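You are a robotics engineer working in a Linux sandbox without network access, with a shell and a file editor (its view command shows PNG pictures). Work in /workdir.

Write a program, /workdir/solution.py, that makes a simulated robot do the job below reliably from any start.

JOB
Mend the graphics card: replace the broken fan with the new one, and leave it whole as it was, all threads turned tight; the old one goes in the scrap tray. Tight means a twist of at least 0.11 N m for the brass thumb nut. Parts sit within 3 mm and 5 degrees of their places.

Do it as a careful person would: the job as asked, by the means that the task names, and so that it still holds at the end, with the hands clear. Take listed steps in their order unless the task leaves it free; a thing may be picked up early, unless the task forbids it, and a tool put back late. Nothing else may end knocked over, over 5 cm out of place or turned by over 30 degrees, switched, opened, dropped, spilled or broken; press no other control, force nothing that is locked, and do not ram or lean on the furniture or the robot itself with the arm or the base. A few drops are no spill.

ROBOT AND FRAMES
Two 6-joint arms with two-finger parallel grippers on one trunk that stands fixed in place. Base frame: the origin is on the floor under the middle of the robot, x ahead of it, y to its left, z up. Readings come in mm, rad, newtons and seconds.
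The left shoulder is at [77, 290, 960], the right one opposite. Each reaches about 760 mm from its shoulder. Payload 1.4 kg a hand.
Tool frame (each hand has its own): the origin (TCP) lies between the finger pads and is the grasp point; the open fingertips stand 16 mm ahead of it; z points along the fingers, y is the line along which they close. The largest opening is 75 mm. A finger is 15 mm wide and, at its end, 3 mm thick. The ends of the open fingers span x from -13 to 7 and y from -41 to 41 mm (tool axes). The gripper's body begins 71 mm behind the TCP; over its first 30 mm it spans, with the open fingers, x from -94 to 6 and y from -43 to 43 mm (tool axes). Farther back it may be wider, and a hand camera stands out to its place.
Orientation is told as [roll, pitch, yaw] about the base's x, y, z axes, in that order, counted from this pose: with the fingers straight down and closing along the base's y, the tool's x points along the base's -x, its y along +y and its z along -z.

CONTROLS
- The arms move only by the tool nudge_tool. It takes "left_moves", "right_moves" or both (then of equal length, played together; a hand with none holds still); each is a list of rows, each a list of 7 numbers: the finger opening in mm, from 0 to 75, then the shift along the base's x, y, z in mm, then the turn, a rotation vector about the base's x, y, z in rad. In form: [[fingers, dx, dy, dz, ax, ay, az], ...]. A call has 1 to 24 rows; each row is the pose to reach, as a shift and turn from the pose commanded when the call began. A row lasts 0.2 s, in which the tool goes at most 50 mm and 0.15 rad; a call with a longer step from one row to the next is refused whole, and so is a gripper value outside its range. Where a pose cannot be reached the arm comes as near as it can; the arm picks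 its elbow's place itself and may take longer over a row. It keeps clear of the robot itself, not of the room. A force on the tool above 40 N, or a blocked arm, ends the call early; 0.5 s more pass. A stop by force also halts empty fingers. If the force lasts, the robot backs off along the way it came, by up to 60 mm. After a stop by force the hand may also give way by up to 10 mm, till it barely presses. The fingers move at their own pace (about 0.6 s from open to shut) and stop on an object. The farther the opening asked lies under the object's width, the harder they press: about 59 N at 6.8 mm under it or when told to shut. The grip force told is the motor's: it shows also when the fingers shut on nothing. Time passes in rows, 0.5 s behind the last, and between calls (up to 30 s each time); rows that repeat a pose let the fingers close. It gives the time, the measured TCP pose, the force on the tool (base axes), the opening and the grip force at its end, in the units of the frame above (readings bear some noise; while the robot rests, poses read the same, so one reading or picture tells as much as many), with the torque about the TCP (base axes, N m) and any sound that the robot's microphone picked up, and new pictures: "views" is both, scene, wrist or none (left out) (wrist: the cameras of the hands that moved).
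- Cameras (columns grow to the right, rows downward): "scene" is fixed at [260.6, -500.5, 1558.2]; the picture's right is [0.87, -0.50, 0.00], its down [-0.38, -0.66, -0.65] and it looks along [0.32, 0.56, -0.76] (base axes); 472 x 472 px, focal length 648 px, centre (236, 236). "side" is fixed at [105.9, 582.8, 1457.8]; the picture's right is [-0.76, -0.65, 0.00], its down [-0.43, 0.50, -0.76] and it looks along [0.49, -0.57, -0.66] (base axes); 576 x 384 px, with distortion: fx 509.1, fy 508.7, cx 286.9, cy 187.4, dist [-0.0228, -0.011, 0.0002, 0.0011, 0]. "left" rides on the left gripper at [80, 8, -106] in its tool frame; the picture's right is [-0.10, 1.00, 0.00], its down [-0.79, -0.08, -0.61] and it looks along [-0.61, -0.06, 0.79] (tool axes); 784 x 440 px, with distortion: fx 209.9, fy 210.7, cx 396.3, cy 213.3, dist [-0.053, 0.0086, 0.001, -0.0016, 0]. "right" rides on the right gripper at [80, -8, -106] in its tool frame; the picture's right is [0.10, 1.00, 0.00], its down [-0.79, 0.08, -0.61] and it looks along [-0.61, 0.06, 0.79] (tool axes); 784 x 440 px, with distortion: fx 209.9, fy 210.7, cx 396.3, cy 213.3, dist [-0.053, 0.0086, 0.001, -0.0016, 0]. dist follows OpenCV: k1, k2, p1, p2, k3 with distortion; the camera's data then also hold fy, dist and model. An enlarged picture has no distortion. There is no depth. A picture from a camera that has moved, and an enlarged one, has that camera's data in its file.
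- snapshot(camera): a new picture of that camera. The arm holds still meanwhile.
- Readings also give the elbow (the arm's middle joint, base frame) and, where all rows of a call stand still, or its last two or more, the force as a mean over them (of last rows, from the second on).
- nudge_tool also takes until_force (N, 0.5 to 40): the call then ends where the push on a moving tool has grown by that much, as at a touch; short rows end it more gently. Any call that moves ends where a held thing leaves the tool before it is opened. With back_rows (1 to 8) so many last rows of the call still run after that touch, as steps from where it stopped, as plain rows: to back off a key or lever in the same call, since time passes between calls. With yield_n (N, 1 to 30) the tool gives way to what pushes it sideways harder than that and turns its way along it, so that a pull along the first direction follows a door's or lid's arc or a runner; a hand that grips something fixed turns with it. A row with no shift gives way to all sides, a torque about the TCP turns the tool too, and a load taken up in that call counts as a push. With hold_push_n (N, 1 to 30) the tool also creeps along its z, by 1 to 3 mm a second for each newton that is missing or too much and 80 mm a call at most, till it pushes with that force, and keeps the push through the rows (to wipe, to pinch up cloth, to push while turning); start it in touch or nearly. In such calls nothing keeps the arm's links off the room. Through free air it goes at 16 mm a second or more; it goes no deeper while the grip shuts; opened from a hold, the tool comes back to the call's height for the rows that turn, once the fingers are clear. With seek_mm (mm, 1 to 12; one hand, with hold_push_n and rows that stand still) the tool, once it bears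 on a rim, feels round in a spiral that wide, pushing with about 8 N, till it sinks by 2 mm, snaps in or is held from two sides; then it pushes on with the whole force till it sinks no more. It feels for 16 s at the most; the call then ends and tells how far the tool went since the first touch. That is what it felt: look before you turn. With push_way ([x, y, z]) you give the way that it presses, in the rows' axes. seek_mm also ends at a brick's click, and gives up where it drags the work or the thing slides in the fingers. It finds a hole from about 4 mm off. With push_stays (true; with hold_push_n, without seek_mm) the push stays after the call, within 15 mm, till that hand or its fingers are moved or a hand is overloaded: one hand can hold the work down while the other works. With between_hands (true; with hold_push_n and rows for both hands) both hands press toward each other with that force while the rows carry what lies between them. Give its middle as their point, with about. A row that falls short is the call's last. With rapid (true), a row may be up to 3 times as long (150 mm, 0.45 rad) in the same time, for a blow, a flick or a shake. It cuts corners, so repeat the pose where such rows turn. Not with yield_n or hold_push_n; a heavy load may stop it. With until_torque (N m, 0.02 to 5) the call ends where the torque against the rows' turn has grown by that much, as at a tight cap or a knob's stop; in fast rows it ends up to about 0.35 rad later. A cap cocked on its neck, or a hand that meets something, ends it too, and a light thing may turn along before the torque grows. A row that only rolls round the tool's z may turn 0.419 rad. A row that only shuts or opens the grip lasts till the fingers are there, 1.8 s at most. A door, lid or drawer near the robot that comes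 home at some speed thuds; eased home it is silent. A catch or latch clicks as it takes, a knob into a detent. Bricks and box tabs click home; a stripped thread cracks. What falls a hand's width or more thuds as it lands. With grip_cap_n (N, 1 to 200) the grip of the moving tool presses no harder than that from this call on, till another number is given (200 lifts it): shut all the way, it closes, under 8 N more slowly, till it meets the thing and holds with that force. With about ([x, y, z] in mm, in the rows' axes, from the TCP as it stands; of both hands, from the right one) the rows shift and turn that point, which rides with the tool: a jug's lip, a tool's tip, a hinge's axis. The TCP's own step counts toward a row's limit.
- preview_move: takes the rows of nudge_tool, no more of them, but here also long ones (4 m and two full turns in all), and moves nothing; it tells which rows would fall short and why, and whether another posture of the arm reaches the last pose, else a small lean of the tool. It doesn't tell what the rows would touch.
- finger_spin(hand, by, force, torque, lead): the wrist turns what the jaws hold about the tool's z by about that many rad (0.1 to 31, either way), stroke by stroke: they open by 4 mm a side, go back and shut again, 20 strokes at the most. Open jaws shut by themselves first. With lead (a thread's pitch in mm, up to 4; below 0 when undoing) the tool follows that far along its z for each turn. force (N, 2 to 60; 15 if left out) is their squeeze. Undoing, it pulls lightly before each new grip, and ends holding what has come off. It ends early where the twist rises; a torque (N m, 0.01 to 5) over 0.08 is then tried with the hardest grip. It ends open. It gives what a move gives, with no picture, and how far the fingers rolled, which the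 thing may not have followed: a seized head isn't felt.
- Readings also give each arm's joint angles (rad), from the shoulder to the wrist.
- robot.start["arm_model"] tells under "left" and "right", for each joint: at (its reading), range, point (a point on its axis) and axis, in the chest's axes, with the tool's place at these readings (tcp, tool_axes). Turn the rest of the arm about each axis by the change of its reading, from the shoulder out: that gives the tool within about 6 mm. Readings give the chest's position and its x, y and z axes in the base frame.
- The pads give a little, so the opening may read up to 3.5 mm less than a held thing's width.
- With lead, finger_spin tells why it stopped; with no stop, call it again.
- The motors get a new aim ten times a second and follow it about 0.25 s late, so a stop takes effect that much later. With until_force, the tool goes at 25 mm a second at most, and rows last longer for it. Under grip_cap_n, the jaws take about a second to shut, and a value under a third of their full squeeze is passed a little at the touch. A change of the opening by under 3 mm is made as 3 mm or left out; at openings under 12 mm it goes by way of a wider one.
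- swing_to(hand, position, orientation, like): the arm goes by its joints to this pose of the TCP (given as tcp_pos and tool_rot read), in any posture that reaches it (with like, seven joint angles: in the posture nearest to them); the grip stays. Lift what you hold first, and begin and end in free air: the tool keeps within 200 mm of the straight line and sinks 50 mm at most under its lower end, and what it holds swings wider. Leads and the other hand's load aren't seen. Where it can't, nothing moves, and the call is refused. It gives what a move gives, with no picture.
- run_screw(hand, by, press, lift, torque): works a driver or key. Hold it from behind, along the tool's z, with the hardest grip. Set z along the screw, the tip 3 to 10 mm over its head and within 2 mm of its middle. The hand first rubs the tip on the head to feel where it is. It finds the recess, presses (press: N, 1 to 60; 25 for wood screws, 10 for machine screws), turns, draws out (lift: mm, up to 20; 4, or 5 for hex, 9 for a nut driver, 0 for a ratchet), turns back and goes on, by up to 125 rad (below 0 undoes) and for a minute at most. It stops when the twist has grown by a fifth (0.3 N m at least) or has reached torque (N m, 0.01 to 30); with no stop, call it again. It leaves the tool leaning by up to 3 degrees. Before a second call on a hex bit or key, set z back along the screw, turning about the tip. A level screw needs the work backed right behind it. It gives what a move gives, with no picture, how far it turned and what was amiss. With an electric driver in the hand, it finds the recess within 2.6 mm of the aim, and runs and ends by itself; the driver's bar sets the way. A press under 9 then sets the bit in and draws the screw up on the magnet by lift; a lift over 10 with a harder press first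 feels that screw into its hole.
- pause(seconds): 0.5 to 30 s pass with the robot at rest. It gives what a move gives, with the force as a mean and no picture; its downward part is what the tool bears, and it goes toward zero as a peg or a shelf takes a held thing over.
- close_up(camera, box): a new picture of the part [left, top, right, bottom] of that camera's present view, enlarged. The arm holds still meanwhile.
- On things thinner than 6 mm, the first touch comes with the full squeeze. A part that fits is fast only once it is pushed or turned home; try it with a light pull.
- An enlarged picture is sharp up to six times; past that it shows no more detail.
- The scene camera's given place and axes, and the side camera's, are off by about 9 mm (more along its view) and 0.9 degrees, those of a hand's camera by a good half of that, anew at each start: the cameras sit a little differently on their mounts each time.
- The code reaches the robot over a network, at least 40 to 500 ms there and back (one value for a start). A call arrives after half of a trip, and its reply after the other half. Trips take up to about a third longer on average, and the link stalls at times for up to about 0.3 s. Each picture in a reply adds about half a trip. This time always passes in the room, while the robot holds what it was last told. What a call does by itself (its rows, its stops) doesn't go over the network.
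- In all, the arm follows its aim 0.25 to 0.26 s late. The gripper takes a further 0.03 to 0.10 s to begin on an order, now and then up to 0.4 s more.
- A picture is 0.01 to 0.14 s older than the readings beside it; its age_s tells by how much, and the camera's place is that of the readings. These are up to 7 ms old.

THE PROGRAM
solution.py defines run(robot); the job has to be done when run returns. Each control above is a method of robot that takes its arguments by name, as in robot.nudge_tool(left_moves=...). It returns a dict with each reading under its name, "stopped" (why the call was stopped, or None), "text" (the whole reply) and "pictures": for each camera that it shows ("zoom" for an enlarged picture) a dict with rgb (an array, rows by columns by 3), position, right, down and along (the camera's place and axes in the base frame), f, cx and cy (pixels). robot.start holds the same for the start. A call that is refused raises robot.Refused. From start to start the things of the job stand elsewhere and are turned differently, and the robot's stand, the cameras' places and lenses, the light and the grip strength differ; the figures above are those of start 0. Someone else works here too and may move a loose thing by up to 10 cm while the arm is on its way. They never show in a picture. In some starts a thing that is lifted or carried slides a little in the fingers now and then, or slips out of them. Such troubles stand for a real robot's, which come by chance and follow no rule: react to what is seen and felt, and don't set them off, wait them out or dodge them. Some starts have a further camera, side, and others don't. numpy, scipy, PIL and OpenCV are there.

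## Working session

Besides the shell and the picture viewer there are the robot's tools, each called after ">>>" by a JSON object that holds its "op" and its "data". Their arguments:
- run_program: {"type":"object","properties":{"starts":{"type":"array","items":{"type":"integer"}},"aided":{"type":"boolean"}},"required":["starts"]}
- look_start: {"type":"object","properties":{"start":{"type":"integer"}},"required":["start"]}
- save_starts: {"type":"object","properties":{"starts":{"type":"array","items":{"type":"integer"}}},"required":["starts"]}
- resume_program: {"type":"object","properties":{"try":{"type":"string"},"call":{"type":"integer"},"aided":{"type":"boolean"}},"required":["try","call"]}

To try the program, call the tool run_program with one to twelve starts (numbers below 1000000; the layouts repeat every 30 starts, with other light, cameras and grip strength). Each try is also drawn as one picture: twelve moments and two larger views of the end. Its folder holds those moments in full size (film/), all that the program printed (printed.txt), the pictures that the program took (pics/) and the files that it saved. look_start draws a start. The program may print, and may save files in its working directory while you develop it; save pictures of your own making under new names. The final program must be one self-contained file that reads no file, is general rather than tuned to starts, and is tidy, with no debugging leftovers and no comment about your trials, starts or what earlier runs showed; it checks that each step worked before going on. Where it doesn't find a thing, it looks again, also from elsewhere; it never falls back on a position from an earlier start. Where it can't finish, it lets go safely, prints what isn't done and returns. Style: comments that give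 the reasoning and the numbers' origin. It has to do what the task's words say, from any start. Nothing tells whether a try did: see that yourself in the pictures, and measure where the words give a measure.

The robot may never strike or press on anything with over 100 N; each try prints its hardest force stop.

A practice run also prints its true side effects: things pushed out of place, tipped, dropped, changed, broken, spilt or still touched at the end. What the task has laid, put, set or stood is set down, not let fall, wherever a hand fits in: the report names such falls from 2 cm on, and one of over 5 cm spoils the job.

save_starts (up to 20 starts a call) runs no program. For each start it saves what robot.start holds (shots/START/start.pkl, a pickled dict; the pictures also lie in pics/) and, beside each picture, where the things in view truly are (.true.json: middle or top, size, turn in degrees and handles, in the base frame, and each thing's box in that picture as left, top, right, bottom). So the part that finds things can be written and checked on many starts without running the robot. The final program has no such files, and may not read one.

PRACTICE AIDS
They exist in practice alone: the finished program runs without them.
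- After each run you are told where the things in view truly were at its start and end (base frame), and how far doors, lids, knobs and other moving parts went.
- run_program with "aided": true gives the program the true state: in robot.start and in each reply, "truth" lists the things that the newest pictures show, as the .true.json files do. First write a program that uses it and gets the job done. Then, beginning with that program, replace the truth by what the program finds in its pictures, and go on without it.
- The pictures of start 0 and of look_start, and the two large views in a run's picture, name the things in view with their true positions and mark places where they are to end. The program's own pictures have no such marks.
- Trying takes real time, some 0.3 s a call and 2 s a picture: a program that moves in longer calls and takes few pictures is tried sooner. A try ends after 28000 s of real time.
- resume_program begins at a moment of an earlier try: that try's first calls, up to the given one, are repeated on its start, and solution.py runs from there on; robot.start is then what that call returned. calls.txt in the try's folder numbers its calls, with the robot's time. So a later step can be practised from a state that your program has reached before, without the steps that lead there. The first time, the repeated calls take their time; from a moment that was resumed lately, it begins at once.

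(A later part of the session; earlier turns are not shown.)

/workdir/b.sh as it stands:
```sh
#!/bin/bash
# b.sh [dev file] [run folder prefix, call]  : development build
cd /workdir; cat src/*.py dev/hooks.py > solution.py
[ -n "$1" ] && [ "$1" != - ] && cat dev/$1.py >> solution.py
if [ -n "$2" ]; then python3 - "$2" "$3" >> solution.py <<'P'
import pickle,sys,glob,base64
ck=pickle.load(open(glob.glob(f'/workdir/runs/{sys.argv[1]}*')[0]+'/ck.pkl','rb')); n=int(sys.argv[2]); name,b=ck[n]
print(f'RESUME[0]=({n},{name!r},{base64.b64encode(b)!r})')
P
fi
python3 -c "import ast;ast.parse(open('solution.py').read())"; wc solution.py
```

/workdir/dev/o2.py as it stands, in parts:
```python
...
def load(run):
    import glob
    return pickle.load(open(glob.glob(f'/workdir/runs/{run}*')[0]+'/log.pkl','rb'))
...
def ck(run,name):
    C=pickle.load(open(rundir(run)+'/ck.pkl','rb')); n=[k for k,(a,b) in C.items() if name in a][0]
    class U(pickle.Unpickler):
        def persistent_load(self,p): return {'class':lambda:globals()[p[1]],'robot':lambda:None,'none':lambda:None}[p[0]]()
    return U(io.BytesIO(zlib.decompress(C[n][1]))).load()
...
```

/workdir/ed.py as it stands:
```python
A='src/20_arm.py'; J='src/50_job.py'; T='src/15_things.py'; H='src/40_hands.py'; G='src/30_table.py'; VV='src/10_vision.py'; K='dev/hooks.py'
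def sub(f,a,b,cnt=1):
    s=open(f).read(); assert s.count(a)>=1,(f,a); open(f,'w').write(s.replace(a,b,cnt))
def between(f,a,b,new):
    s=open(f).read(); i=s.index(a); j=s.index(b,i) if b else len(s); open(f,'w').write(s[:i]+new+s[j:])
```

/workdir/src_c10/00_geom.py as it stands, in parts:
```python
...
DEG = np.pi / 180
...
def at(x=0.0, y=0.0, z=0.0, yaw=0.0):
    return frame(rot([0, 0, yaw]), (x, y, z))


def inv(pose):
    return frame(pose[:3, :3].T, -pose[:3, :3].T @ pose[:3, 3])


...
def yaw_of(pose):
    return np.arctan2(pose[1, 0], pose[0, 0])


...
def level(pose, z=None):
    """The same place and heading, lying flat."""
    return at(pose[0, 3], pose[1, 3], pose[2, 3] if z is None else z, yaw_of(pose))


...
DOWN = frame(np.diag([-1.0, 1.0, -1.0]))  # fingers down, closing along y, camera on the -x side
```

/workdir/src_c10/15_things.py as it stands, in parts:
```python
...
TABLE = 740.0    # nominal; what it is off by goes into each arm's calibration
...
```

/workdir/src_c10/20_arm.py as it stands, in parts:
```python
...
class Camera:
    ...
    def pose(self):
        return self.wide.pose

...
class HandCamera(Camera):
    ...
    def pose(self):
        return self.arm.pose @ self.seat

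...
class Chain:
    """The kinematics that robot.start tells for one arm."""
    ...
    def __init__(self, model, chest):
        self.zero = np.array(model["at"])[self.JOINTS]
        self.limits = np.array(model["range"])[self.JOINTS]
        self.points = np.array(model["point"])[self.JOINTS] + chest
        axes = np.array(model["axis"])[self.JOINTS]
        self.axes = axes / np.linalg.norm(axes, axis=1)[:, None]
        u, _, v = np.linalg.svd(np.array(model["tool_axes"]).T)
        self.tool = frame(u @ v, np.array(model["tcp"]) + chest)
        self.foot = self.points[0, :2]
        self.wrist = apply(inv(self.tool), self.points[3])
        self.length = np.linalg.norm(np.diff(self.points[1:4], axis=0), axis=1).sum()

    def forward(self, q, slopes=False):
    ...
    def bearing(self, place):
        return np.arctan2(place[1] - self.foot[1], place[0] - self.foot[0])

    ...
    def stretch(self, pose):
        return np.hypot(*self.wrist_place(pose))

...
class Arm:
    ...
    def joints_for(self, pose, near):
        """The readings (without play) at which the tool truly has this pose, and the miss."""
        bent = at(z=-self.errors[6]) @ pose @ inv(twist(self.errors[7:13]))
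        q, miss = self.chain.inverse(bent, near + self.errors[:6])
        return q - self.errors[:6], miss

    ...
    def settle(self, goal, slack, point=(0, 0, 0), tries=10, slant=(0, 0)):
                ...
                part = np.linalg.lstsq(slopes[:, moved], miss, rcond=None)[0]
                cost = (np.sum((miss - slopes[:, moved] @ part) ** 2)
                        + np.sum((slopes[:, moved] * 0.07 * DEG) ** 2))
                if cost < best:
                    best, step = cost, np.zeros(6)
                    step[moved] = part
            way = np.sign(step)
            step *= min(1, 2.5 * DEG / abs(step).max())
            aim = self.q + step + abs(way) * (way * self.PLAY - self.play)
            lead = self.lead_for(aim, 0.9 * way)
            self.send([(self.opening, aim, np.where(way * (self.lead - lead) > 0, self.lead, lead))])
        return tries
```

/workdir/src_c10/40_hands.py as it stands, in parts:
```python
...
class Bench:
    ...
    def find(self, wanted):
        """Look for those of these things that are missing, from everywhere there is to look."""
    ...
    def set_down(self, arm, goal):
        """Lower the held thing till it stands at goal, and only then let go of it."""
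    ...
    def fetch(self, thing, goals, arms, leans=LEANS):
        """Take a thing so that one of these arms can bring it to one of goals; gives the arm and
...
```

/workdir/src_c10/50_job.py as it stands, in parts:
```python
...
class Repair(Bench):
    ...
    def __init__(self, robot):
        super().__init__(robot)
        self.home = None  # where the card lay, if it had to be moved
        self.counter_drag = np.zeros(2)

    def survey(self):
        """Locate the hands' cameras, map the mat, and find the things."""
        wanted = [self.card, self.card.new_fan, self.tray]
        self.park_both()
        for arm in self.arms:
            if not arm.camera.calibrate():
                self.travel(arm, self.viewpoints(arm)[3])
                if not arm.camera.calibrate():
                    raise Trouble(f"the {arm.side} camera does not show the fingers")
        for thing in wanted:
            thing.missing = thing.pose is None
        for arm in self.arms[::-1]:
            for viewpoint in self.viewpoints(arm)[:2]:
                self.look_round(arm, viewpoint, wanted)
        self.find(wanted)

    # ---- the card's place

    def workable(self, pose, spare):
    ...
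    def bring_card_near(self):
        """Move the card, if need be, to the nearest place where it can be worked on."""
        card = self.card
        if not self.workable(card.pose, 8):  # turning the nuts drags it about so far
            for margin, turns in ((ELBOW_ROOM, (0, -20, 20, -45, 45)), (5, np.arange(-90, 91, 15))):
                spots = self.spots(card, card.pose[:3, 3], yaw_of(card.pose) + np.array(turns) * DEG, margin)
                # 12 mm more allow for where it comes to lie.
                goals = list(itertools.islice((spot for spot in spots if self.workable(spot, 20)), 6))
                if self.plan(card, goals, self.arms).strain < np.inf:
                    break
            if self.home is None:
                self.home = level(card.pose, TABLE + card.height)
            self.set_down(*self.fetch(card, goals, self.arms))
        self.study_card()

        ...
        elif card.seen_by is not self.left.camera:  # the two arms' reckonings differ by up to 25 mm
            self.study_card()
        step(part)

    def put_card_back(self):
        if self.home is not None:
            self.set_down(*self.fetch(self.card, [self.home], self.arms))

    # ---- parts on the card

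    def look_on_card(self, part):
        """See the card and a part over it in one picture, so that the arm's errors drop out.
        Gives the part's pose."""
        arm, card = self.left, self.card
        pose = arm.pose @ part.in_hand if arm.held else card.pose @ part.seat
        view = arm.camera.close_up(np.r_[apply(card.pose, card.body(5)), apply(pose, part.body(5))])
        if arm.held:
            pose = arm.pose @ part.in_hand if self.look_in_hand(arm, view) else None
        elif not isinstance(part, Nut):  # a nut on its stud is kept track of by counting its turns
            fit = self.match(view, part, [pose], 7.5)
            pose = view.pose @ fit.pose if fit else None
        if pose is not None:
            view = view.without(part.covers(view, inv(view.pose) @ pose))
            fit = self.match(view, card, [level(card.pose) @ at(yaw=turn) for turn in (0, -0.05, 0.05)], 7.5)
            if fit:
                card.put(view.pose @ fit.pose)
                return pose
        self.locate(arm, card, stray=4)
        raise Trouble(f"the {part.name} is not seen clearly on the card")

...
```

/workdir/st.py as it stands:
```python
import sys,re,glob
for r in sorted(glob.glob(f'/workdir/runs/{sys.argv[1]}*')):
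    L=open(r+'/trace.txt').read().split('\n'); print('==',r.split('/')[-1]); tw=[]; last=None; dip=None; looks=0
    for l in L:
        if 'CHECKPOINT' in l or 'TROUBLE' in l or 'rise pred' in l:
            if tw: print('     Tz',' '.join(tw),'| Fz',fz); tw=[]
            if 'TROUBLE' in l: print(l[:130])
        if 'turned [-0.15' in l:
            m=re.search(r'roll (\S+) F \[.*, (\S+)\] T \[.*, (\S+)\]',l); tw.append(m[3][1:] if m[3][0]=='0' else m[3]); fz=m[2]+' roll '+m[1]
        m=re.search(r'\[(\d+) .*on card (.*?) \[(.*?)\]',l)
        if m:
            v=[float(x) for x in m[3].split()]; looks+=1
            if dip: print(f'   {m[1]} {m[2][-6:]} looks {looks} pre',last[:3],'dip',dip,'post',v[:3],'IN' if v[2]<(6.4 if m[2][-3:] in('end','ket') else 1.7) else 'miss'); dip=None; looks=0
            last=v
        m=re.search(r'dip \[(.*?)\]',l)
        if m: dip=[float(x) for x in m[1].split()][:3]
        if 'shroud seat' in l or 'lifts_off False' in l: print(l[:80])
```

View /workdir/runs/034_start218/film.png

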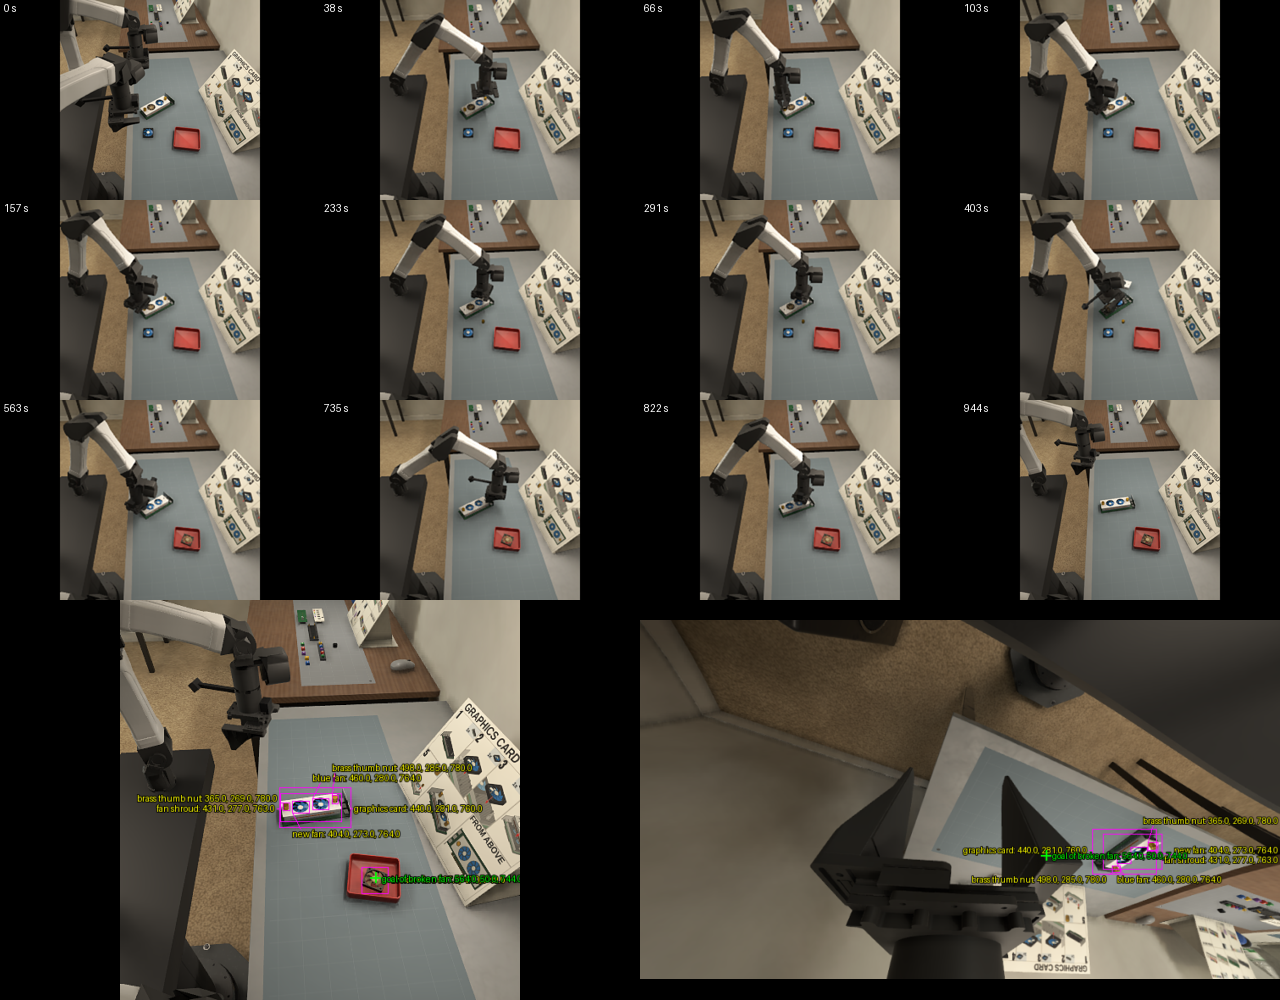

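```bash
cd /workdir; ./b.sh -
```

```text
  2044  12934 102860 solution.py
```

>>> {"op": "run_program", "data": {"starts": [212,214,218,220], "aided": true}}

```text
start 212: the program ran to its end; ended at 1401 s after 610 calls; force stops 0; side effects: none; picture: runs/035_start212/film.png
truly, at the start (base frame, mm): graphics card middle [467.0, 124.0, 760.0], turned -96.0 degrees; blue fan middle [472.0, 143.0, 764.0], turned -96.0 degrees; new fan middle [621.0, -97.0, 745.0], turned 156.0 degrees; fan shroud middle [469.0, 115.0, 763.0], turned -96.0 degrees; brass thumb nut middle [477.0, 182.0, 780.0], turned -96.0 degrees; brass thumb nut middle [462.0, 48.0, 780.0], turned -96.0 degrees; broken fan middle [467.0, 87.0, 764.0], turned -96.0 degrees; scrap tray top [440.0, -205.0, 744.0], turned -64.0 degrees; scrap tray middle [440.0, -205.0, 753.0], turned -64.0 degrees; leaflet middle [747.0, 213.0, 873.0], turned -82.0 degrees
truly, at the end (base frame, mm): graphics card middle [482.0, 129.0, 760.0], turned -93.0 degrees; blue fan middle [486.0, 148.0, 764.0], turned -93.0 degrees; new fan middle [483.0, 92.0, 764.0], turned 177.0 degrees; fan shroud middle [485.0, 121.0, 763.0], turned -93.0 degrees; brass thumb nut middle [487.0, 187.0, 780.0], turned -25.0 degrees; brass thumb nut middle [481.0, 53.0, 780.0], turned -125.0 degrees; broken fan middle [456.0, -199.0, 749.0], turned -152.0 degrees; scrap tray top [440.0, -205.0, 744.0], turned -64.0 degrees; scrap tray middle [440.0, -205.0, 753.0], turned -64.0 degrees
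The fan is replaced, both nuts are tight, and the broken fan is in the scrap tray.
calls 610 sim 1400.7 real 2014

start 214: the program ran to its end; ended at 1163 s after 561 calls; force stops 0; side effects: none; picture: runs/035_start214/film.png
truly, at the start (base frame, mm): graphics card middle [466.0, 129.0, 760.0], turned -45.0 degrees; blue fan middle [454.0, 144.0, 764.0], turned -45.0 degrees; new fan middle [634.0, 106.0, 745.0], turned 177.0 degrees; fan shroud middle [474.0, 125.0, 763.0], turned -45.0 degrees; brass thumb nut middle [426.0, 172.0, 780.0], turned -45.0 degrees; brass thumb nut middle [522.0, 78.0, 780.0], turned -45.0 degrees; broken fan middle [494.0, 105.0, 764.0], turned -45.0 degrees; scrap tray top [438.0, -153.0, 744.0], turned 23.0 degrees; scrap tray middle [438.0, -153.0, 753.0], turned 23.0 degrees
truly, at the end (base frame, mm): graphics card middle [477.0, 133.0, 760.0], turned -44.0 degrees; blue fan middle [466.0, 149.0, 764.0], turned -44.0 degrees; new fan middle [506.0, 110.0, 764.0], turned 136.0 degrees; fan shroud middle [486.0, 130.0, 763.0], turned -44.0 degrees; brass thumb nut middle [438.0, 176.0, 780.0], turned 29.0 degrees; brass thumb nut middle [534.0, 82.0, 780.0], turned 110.0 degrees; broken fan middle [439.0, -153.0, 749.0], turned -147.0 degrees; scrap tray top [439.0, -154.0, 744.0], turned 24.0 degrees; scrap tray middle [439.0, -154.0, 753.0], turned 24.0 degrees
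The fan is replaced, both nuts are tight, and the broken fan is in the scrap tray.
calls 561 sim 1163.3 real 1748

start 218: the program ran to its end; ended at 971 s after 522 calls; force stops 0; side effects: none; picture: runs/035_start218/film.png
truly, at the start (base frame, mm): graphics card middle [437.0, 266.0, 760.0], turned -148.0 degrees; blue fan middle [455.0, 274.0, 764.0], turned -148.0 degrees; new fan middle [385.0, 103.0, 745.0], turned 176.0 degrees; fan shroud middle [431.0, 259.0, 763.0], turned -148.0 degrees; brass thumb nut middle [488.0, 294.0, 780.0], turned -148.0 degrees; brass thumb nut middle [374.0, 223.0, 780.0], turned -148.0 degrees; broken fan middle [407.0, 244.0, 764.0], turned -148.0 degrees; scrap tray top [564.0, 50.0, 744.0], turned 168.0 degrees; scrap tray middle [564.0, 50.0, 753.0], turned 168.0 degrees
truly, at the end (base frame, mm): graphics card middle [444.0, 281.0, 760.0], turned -166.0 degrees; blue fan middle [463.0, 282.0, 764.0], turned -166.0 degrees; new fan middle [409.0, 268.0, 764.0], turned -166.0 degrees; fan shroud middle [437.0, 275.0, 763.0], turned -166.0 degrees; brass thumb nut middle [501.0, 292.0, 780.0], turned 173.0 degrees; brass thumb nut middle [371.0, 259.0, 780.0], turned 122.0 degrees; broken fan middle [566.0, 46.0, 749.0], turned 150.0 degrees; scrap tray top [564.0, 50.0, 744.0], turned 168.0 degrees
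The fan is replaced, both nuts are tight, and the broken fan is in the scrap tray.
calls 522 sim 971.1 real 1501

start 220: the program ran to its end; ended at 1258 s after 607 calls; force stops 0; side effects: none; picture: runs/035_start220/film.png
truly, at the start (base frame, mm): graphics card middle [544.0, 103.0, 760.0], turned -67.0 degrees; blue fan middle [539.0, 122.0, 764.0], turned -67.0 degrees; new fan middle [365.0, -101.0, 745.0], turned 7.0 degrees; fan shroud middle [550.0, 96.0, 763.0], turned -67.0 degrees; brass thumb nut middle [523.0, 157.0, 780.0], turned -67.0 degrees; brass thumb nut middle [577.0, 34.0, 780.0], turned -67.0 degrees; broken fan middle [561.0, 70.0, 764.0], turned -67.0 degrees; scrap tray top [570.0, -150.0, 744.0], turned -90.0 degrees; scrap tray middle [570.0, -150.0, 753.0], turned -90.0 degrees
truly, at the end (base frame, mm): graphics card middle [538.0, 108.0, 760.0], turned -67.0 degrees; blue fan middle [534.0, 127.0, 764.0], turned -67.0 degrees; new fan middle [556.0, 75.0, 764.0], turned 113.0 degrees; fan shroud middle [545.0, 101.0, 763.0], turned -67.0 degrees; brass thumb nut middle [518.0, 163.0, 780.0], turned 6.0 degrees; brass thumb nut middle [571.0, 40.0, 780.0], turned -86.0 degrees; broken fan middle [568.0, -149.0, 749.0], turned -148.0 degrees; scrap tray top [570.0, -150.0, 744.0], turned -90.0 degrees; scrap tray middle [570.0, -150.0, 753.0], turned -90.0 degrees
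The fan is replaced, both nuts are tight, and the broken fan is in the scrap tray.
calls 607 sim 1257.9 real 1819
```

```bash
cd /workdir; python3 st.py 035 2>/dev/null | grep -E "Tz|miss|==|TROUBLE" | cut -c1-170; grep -E "CHECKPOINT|pick |set_down" runs/035_start212/trace.txt | cut -c1-150; grep "rise pred" runs/035_start212/trace.txt | cut -c1-150 | awk 'NR%4==1'; python3 - <<'E'
exec(open('dev/o2.py').read())
for n in ("take off the thumb nut at","screw on the thumb nut at","put the card back"):
    J=ck('035_start212',n); a=J.left; print(np.degrees(a.errors[:6]),a.errors[6:10],np.degrees(a.errors[10:13]))
E
```

```text
== 035_start212
   381 's end looks 13 pre [-0.2, -0.5, 9.6] dip [-0.5, 0.4, -5.1] post [0.4, 2.1, 7.9] miss
     Tz .08 .09 .12 .06 .08 .07 .07 .12 .07 | Fz 2.9 roll -1.86
     Tz .12 .11 .1 .19 .24 .27 | Fz 4.0 roll 1.16
     Tz .05 .06 .07 .09 .08 .14 .11 .11 .09 .12 .08 .18 .19 .28 .35 | Fz 2.8 roll -1.51
== 035_start214
   344 's end looks 8 pre [0.4, 1.0, 11.8] dip [-0.8, 0.6, -3.9] post [-1.5, -1.9, 7.9] miss
     Tz .06 .06 .11 .12 .08 .07 .08 .07 .12 .12 .1 .15 | Fz 1.7 roll -1.91
     Tz .17 .2 .23 .3 | Fz 3.5 roll 1.45
     Tz .04 .07 .07 .1 .04 .06 .04 .09 .07 .08 .08 .12 .18 .28 .32 | Fz 1.3 roll -1.04
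== 035_start218
     Tz .09 .09 .02 | Fz 6.0 roll -1.99
     Tz .11 .08 .1 .09 .11 .07 .1 .13 .14 .22 .26 .35 | Fz 7.0 roll 0.28
   413 racket looks 10 pre [-1.6, 0.7, 11.5] dip [-2.1, 0.1, -5.0] post [-0.2, 0.3, 6.4] miss
     Tz .06 .08 .06 .1 .05 .05 .07 .08 .07 .08 .06 .11 | Fz 2.3 roll -1.95
     Tz .14 .17 .16 .23 .26 .35 | Fz 3.8 roll 1.18
== 035_start220
     Tz .07 .07 .09 .1 .08 .07 .11 .14 .14 | Fz 1.5 roll -1.87
     Tz .12 .13 .15 .17 .28 .26 | Fz 4.1 roll 1.16
     Tz .09 .04 .05 .11 .11 .12 .1 .04 .1 .08 .1 .14 .2 .25 .29 | Fz 3.0 roll -1.45
[0 []] CHECKPOINT find the card, the new fan and the tray
[19 35.6] CHECKPOINT bring the card within reach
[19 35.6]   pick left card lean 0 roll -1.24 stretch 0.875 strain 6
[30 58.0]   set_down left card [ 460.   115.   772.  -112.3    0. ]
[42 89.1] CHECKPOINT take off the thumb nut at the card's end
[105 270.6]   set_down left thumb nut at the card's end [ 415.   -35.   756.  -143.6    0. ]
[110 283.0] CHECKPOINT take off the thumb nut by the bracket
[178 469.6]   set_down left thumb nut by the bracket [505.  265.  756.  155.5   0. ]
[183 483.5] CHECKPOINT take off the shroud
[183 483.5]   pick left shroud lean 0 roll -1.55 stretch 0.817 strain 10
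[191 502.1]   set_down left shroud [490.  370.  759.  -24.4   0. ]
[196 516.7] CHECKPOINT put the broken fan in the scrap tray
[196 516.7]   pick right broken fan lean 22 roll 0.36 stretch 0.908 strain 23
[213 553.4]   set_down right broken fan [ 451.7 -192.8  754.  -150.     0. ]
[219 564.3] CHECKPOINT fit the new fan
[227 589.1]   pick right new fan lean 39 roll -0.78 stretch 0.942 strain 48
[243 633.3]   set_down right new fan [550.  70. 750.  60.   0.]
[248 646.6]   pick left new fan lean 22 roll -0.09 stretch 0.894 strain 22
[261 682.4]   set_down left new fan [430. 280. 750.  60.   0.]
[266 696.5]   pick left new fan lean 0 roll -0.47 stretch 0.76 strain 1
[295 744.8] CHECKPOINT fit the shroud
[295 744.8]   pick left shroud lean 0 roll -0.59 stretch 0.881 strain 1
[333 804.4] CHECKPOINT screw on the thumb nut at the card's end
[333 804.4]   pick left thumb nut at the card's end lean 0 roll 1.39 stretch 0.928 strain 12
[474 1104.9] CHECKPOINT screw on the thumb nut by the bracket
[474 1104.9]   pick left thumb nut by the bracket lean 0 roll -0.35 stretch 0.911 strain 0
[592 1361.5] CHECKPOINT put the card back
[592 1361.5]   pick left card lean 0 roll -1.57 stretch 0.814 strain 10
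[603 1381.2]   set_down left card [480.9 128.6 772.  -92.3   0. ]
[608 1393.4] CHECKPOINT take the hands clear
[48 106.8]    rise pred 0.0 stud [425.2  57. ] yaw [-112.8    0.2] cd [0. 0.] truth@48 [487, 174, 780, -113, 0] [434, 51, 780, -113, 0]
[74 178.1]    rise pred 2.03 stud [422.3  55.3] yaw [-113.4    0.3] cd [2.  1.2] truth@74 [485, 170, 780, -114, 0] [430, 48, 782, 81, 0]
[95 242.7]    rise pred 4.06 stud [419.3  52.1] yaw [-113.8    0.3] cd [4.  3.4] truth@95 [484, 168, 780, -115, 0] [428, 46, 784, -85, 0]
[130 335.2]    rise pred 1.02 stud [476.5 173.1] yaw [-113.8    1.4] cd [-1.2  0. ] truth@130 [484, 166, 781, -15, 0] [420, -39, 748, -15, 0]
[155 405.2]    rise pred 3.05 stud [477.6 173.1] yaw [-114.1    1. ] cd [-1.9 -0.1] truth@155 [486, 167, 783, 177, 0] [420, -39, 748, -15, 0]
[398 913.7]    rise pred 4.52 stud [423.6  53.9] yaw [-114.3    0.4] cd [1.3 0.6] truth@398 [514, 256, 748, -71, 0] [431, 47, 785, 153, 0]
[424 985.5]    rise pred 2.49 stud [424.6  51.8] yaw [-113.9    0.5] cd [0.6 2.1] truth@424 [514, 256, 748, -71, 0] [432, 45, 783, -43, 0]
[453 1060.0]    rise pred 0.45 stud [424.4  49.5] yaw [-113.7    0.4] cd [0.7 3.7] truth@453 [514, 256, 748, -71, 0] [432, 43, 781, 121, 0]
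[538 1223.7]    rise pred 3.35 stud [480.3 172.6] yaw [-114.5    0.1] cd [-1.3 -2. ] truth@538 [489, 165, 784, 85, 0] [432, 43, 780, -147, 0]
[563 1294.1]    rise pred 1.31 stud [481.8 174.7] yaw [-114.8    0.1] cd [-2.4 -3.4] truth@563 [491, 167, 782, -111, 0] [433, 46, 780, -147, 0]
[-0.16 -0.38 -0.33  3.12  0.76 -4.21] [-5.08  0.18  0.08 -0.46] [ 0.04 -0.19  0.16]
[-0.41 -0.    0.03  2.37  0.64 -4.62] [-1.44  0.59  0.07 -0.75] [-0.06 -0.14  0.18]
[-0.41 -0.    0.03  2.37  0.64 -4.62] [-1.44  0.59  0.07 -0.75] [-0.06 -0.14  0.18]
```

```bash
cd /workdir; python3 - <<'E'
exec(open('dev/o2.py').read())
J=ck('035_start212',"screw on the thumb nut at"); a=J.left; ch=a.chain
E0=a.errors.copy()
for err in (0,1):
  a.errors=E0*err
  for p in ((479,47,809),(473,54,811),(425,54,811),(330,250,811)):
    out=[]
    for roll in (-2,-1,0,1,2):
        g=at(*p,ch.bearing(p)+roll)@DOWN; q=a.q.copy()
        for r in np.linspace(0,roll,6): q,m=a.joints_for(at(*p,ch.bearing(p)+r)@DOWN,q)
        out.append(f'{roll}: q5 {q[5]:.2f} el {q[2]:.2f} st {ch.stretch(g):.3f} m {m:.1f}')
    print(err,p,' | '.join(out))
E
sed -n '345,590p' runs/034_start212/calls.txt | awk '{printf "%s:%s ",$1,substr($4,1,2)}' | cut -c1-1800; cat runs/034_start212/printed.txt | head -3
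```

```text
0 (479, 47, 809) -2: q5 -1.92 el 1.17 st 0.893 m 0.0 | -1: q5 -0.93 el 0.70 st 0.972 m 0.0 | 0: q5 0.00 el 0.40 st 1.009 m 4.4 | 1: q5 0.93 el 0.70 st 0.974 m 0.0 | 2: q5 1.92 el 1.17 st 0.895 m 0.0
0 (473, 54, 811) -2: q5 -1.91 el 1.24 st 0.877 m 0.0 | -1: q5 -0.93 el 0.83 st 0.956 m 0.0 | 0: q5 0.00 el 0.47 st 0.993 m 0.0 | 1: q5 0.93 el 0.83 st 0.958 m 0.0 | 2: q5 1.91 el 1.24 st 0.880 m 0.0
0 (425, 54, 811) -2: q5 -1.91 el 1.52 st 0.801 m 0.0 | -1: q5 -0.92 el 1.23 st 0.879 m 0.0 | 0: q5 0.00 el 1.07 st 0.916 m 0.0 | 1: q5 0.92 el 1.23 st 0.881 m 0.0 | 2: q5 1.91 el 1.52 st 0.803 m 0.0
0 (330, 250, 811) -2: q5 -1.85 el 2.34 st 0.495 m 0.0 | -1: q5 -0.88 el 2.17 st 0.570 m 0.0 | 0: q5 0.00 el 2.08 st 0.604 m 0.0 | 1: q5 0.88 el 2.17 st 0.572 m 0.0 | 2: q5 1.84 el 2.34 st 0.498 m 0.0
1 (479, 47, 809) -2: q5 -1.82 el 0.03 st 0.893 m 314.4 | -1: q5 -0.84 el 0.69 st 0.972 m 0.0 | 0: q5 0.08 el 0.33 st 1.009 m 24.1 | 1: q5 1.01 el 0.69 st 0.974 m 0.0 | 2: q5 1.98 el 0.03 st 0.895 m 314.8
1 (473, 54, 811) -2: q5 -1.83 el 1.24 st 0.877 m 0.0 | -1: q5 -0.84 el 0.81 st 0.956 m 0.0 | 0: q5 0.08 el 0.42 st 0.993 m 0.0 | 1: q5 1.01 el 0.82 st 0.958 m 0.0 | 2: q5 2.00 el 1.24 st 0.880 m 0.0
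1 (425, 54, 811) -2: q5 -1.82 el 1.52 st 0.801 m 0.0 | -1: q5 -0.84 el 1.22 st 0.879 m 0.0 | 0: q5 0.08 el 1.05 st 0.916 m 0.0 | 1: q5 1.00 el 1.22 st 0.881 m 0.0 | 2: q5 1.99 el 1.52 st 0.803 m 0.0
1 (330, 250, 811) -2: q5 -1.76 el 2.34 st 0.495 m 0.0 | -1: q5 -0.79 el 2.16 st 0.570 m 0.0 | 0: q5 0.08 el 2.08 st 0.604 m 0.0 | 1: q5 0.96 el 2.16 st 0.572 m 0.0 | 2: q5 1.93 el 2.35 st 0.498 m 0.0
345:cl 346:nu 347:nu 348:nu 349:nu 350:nu 351:cl 352:nu 353:nu 354:cl 355:cl 356:nu 357:nu 358:cl 359:nu 360:cl 361:nu 362:nu 363:nu 364:nu 365:cl 366:nu 367:nu 368:nu 369:nu 370:nu 371:nu 372:cl 373:nu 374:nu 375:cl 376:nu 377:nu 378:nu 379:nu 380:nu 381:cl 382:nu 383:cl 384:nu 385:nu 386:nu 387:cl 388:nu 389:nu 390:nu 391:nu 392:nu 393:nu 394:nu 395:nu 396:nu 397:nu 398:nu 399:cl 400:nu 401:nu 402:cl 403:nu 404:nu 405:nu 406:nu 407:cl 408:nu 409:cl 410:nu 411:cl 412:nu 413:nu 414:nu 415:nu 416:nu 417:nu 418:cl 419:nu 420:nu 421:nu 422:nu 423:cl 424:nu 425:cl 426:nu 427:nu 428:cl 429:nu 430:cl 431:nu 432:cl 433:nu 434:nu 435:nu 436:cl 437:nu 438:nu 439:nu 440:nu 441:cl 442:nu 443:cl 444:nu 445:nu 446:cl 447:nu 448:nu 449:cl 450:nu 451:nu 452:cl 453:nu 454:nu 455:cl 456:nu 457:nu 458:cl 459:nu 460:nu 461:cl 462:nu 463:nu 464:cl 465:nu 466:nu 467:nu 468:nu 469:nu 470:cl 471:nu 472:nu 473:cl 474:cl 475:nu 476:cl 477:nu 478:cl 479:nu 480:nu 481:cl 482:nu 483:nu 484:nu 485:nu 486:nu 487:nu 488:nu 489:nu 490:nu 491:nu 492:nu 493:cl 494:nu 495:nu 496:nu 497:nu 498:cl 499:nu 500:nu 501:nu 502:nu 503:cl 504:nu 505:cl 506:nu 507:cl 508:nu 509:nu 510:nu 511:nu 512:nu 513:cl 514:cl 515:cl 516:nu 517:nu 518:cl 519:nu 520:nu 521:nu 522:nu 523:cl 524:cl 525:nu 526:cl 527:nu 528:cl 529:nu 530:nu 531:nu 532:nu 533:nu 534:nu 535:nu 536:cl 537:nu 538:nu 539:nu 540:nu 541:cl 542:nu 543:cl 544:nu 545:nu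 546:cl 547:nu 548:cl 549:nu 550:cl 551:nu 552:nu 553:cl 554:nu 555:nu 556:nu 557:nu 558:cl 559:nu 560:cl 561:nu 562:nu 563:cl 564:nu 565:nu 566:nu 567:cl 568:nu 569:nu 570:cl 571:cl 572:nu 573:cl 574:nu 575:cl 576:nu 577:nu 578:cl 579:nu 580:nu 581:nu 582:nu 583:nu 584:nu 585:nu 586:nu 587:cl 588:nu 589:nu 590:nu 
Trying to bring the card within reach: the card has moved.
Trying to fit the new fan: the new fan is not where it was.
Trying to screw on the thumb nut at the card's end: the left arm cannot reach [479.  47. 809.].
```

```bash
cd /workdir; cat > t.py <<'E'
exec(open('ed.py').read())
sub(A,'''        self.length = np.linalg.norm(np.diff(self.points[1:4], axis=0), axis=1).sum()
''','''        upper, fore = np.diff(self.points[1:4], axis=0)
        self.length = np.linalg.norm(upper) + np.linalg.norm(fore)
        # Past straight, the elbow would stick on its wrong side. Keeping 0.2 rad off costs 3 mm of reach.
        self.limits[2, 0] = self.zero[2] - np.arctan2(np.linalg.norm(np.cross(upper, fore)), upper @ fore) + 0.2
''')
sub(A,'''            aim = self.q + step + abs(way) * (way * self.PLAY - self.play)
''','''            aim = np.clip(self.q + step + abs(way) * (way * self.PLAY - self.play), *self.chain.limits.T)
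''')
sub(J,'''        arm, card = self.left, self.card

        def beside(z):
            return card.pose @ at(0, 19, z) @ seat @ inv(nut.in_hand)  # the fingers clear the stud by 4 mm
''','''        arm, card = self.left, self.card
        # On the side nearer to the arm, and so far off that the fingers clear the stud by 4 mm.
        aside = np.copysign(19, card.pose[:2, 1] @ (arm.chain.foot - (card.pose @ seat)[:2, 3]))

        def beside(z):
            return card.pose @ at(0, aside, z) @ seat @ inv(nut.in_hand)
''')
sub(J,"        self.home = None  # where the card lay, if it had to be moved\n","        self.home = None  # where the card lay at first\n")
sub(J,'''        self.find(wanted)

''','''        self.find(wanted)
        self.home = level(self.card.pose, TABLE + self.card.height)

''')
sub(J,'''            if self.home is None:
                self.home = level(card.pose, TABLE + card.height)
''','')
between(J,"    def put_card_back(self):","    # ---- parts on the card",'''    def put_card_back(self):
        """Bring the card home if it has been moved, or has swung round with a tight nut. Up to
        about half of the 5 cm and 30 degrees that are allowed, that is not worth another lift."""
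        card = self.card
        card.missing = True
        self.find([card])
        off = inv(self.home) @ card.pose
        if np.hypot(*off[:2, 3]) > 30 or abs(yaw_of(off)) > 15 * DEG:
            self.set_down(*self.fetch(card, [self.home], self.arms))

''')
E
python3 t.py; python3 - <<'E'
exec(open('dev/o2.py').read())
J=ck('035_start212',"screw on the thumb nut at"); a=J.left
st=pickle.load(open('shots/2/start.pkl','rb'))
for side in('right','left'):
    ch=Chain(st['arm_model'][side],st['chest position']); q=ch.zero.copy(); q[2]=ch.limits[2,0]; print(ch.limits[2],ch.stretch(ch.forward(q)))
a.chain=ch
for p in ((479,47,809),(473,54,811),(490,40,811)):
    q=a.q.copy(); out=[]
    for r in np.r_[np.linspace(0,-2,6),np.linspace(-2,2,13)]: q,m=a.joints_for(at(*p,ch.bearing(p)+r)@DOWN,q); out.append(f'{q[2]:.2f}/{m:.0f}')
    print(*out[6:])
E
```

```text
[0.44 3.05] 0.9950066699694599
[0.44 3.05] 0.9950068126120112
1.17/0 1.03/0 0.87/0 0.68/0 0.44/2 0.44/93 0.44/106 0.44/91 0.45/0 0.69/0 0.88/0 1.04/0 1.17/0
1.24/0 1.11/0 0.97/0 0.81/0 0.65/0 0.50/0 0.44/7 0.50/0 0.65/0 0.82/0 0.97/0 1.12/0 1.24/0
1.05/0 0.89/0 0.68/0 0.44/43 0.44/143 0.44/167 0.44/170 0.44/166 0.44/142 0.44/37 0.69/0 0.90/0 1.05/0
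```

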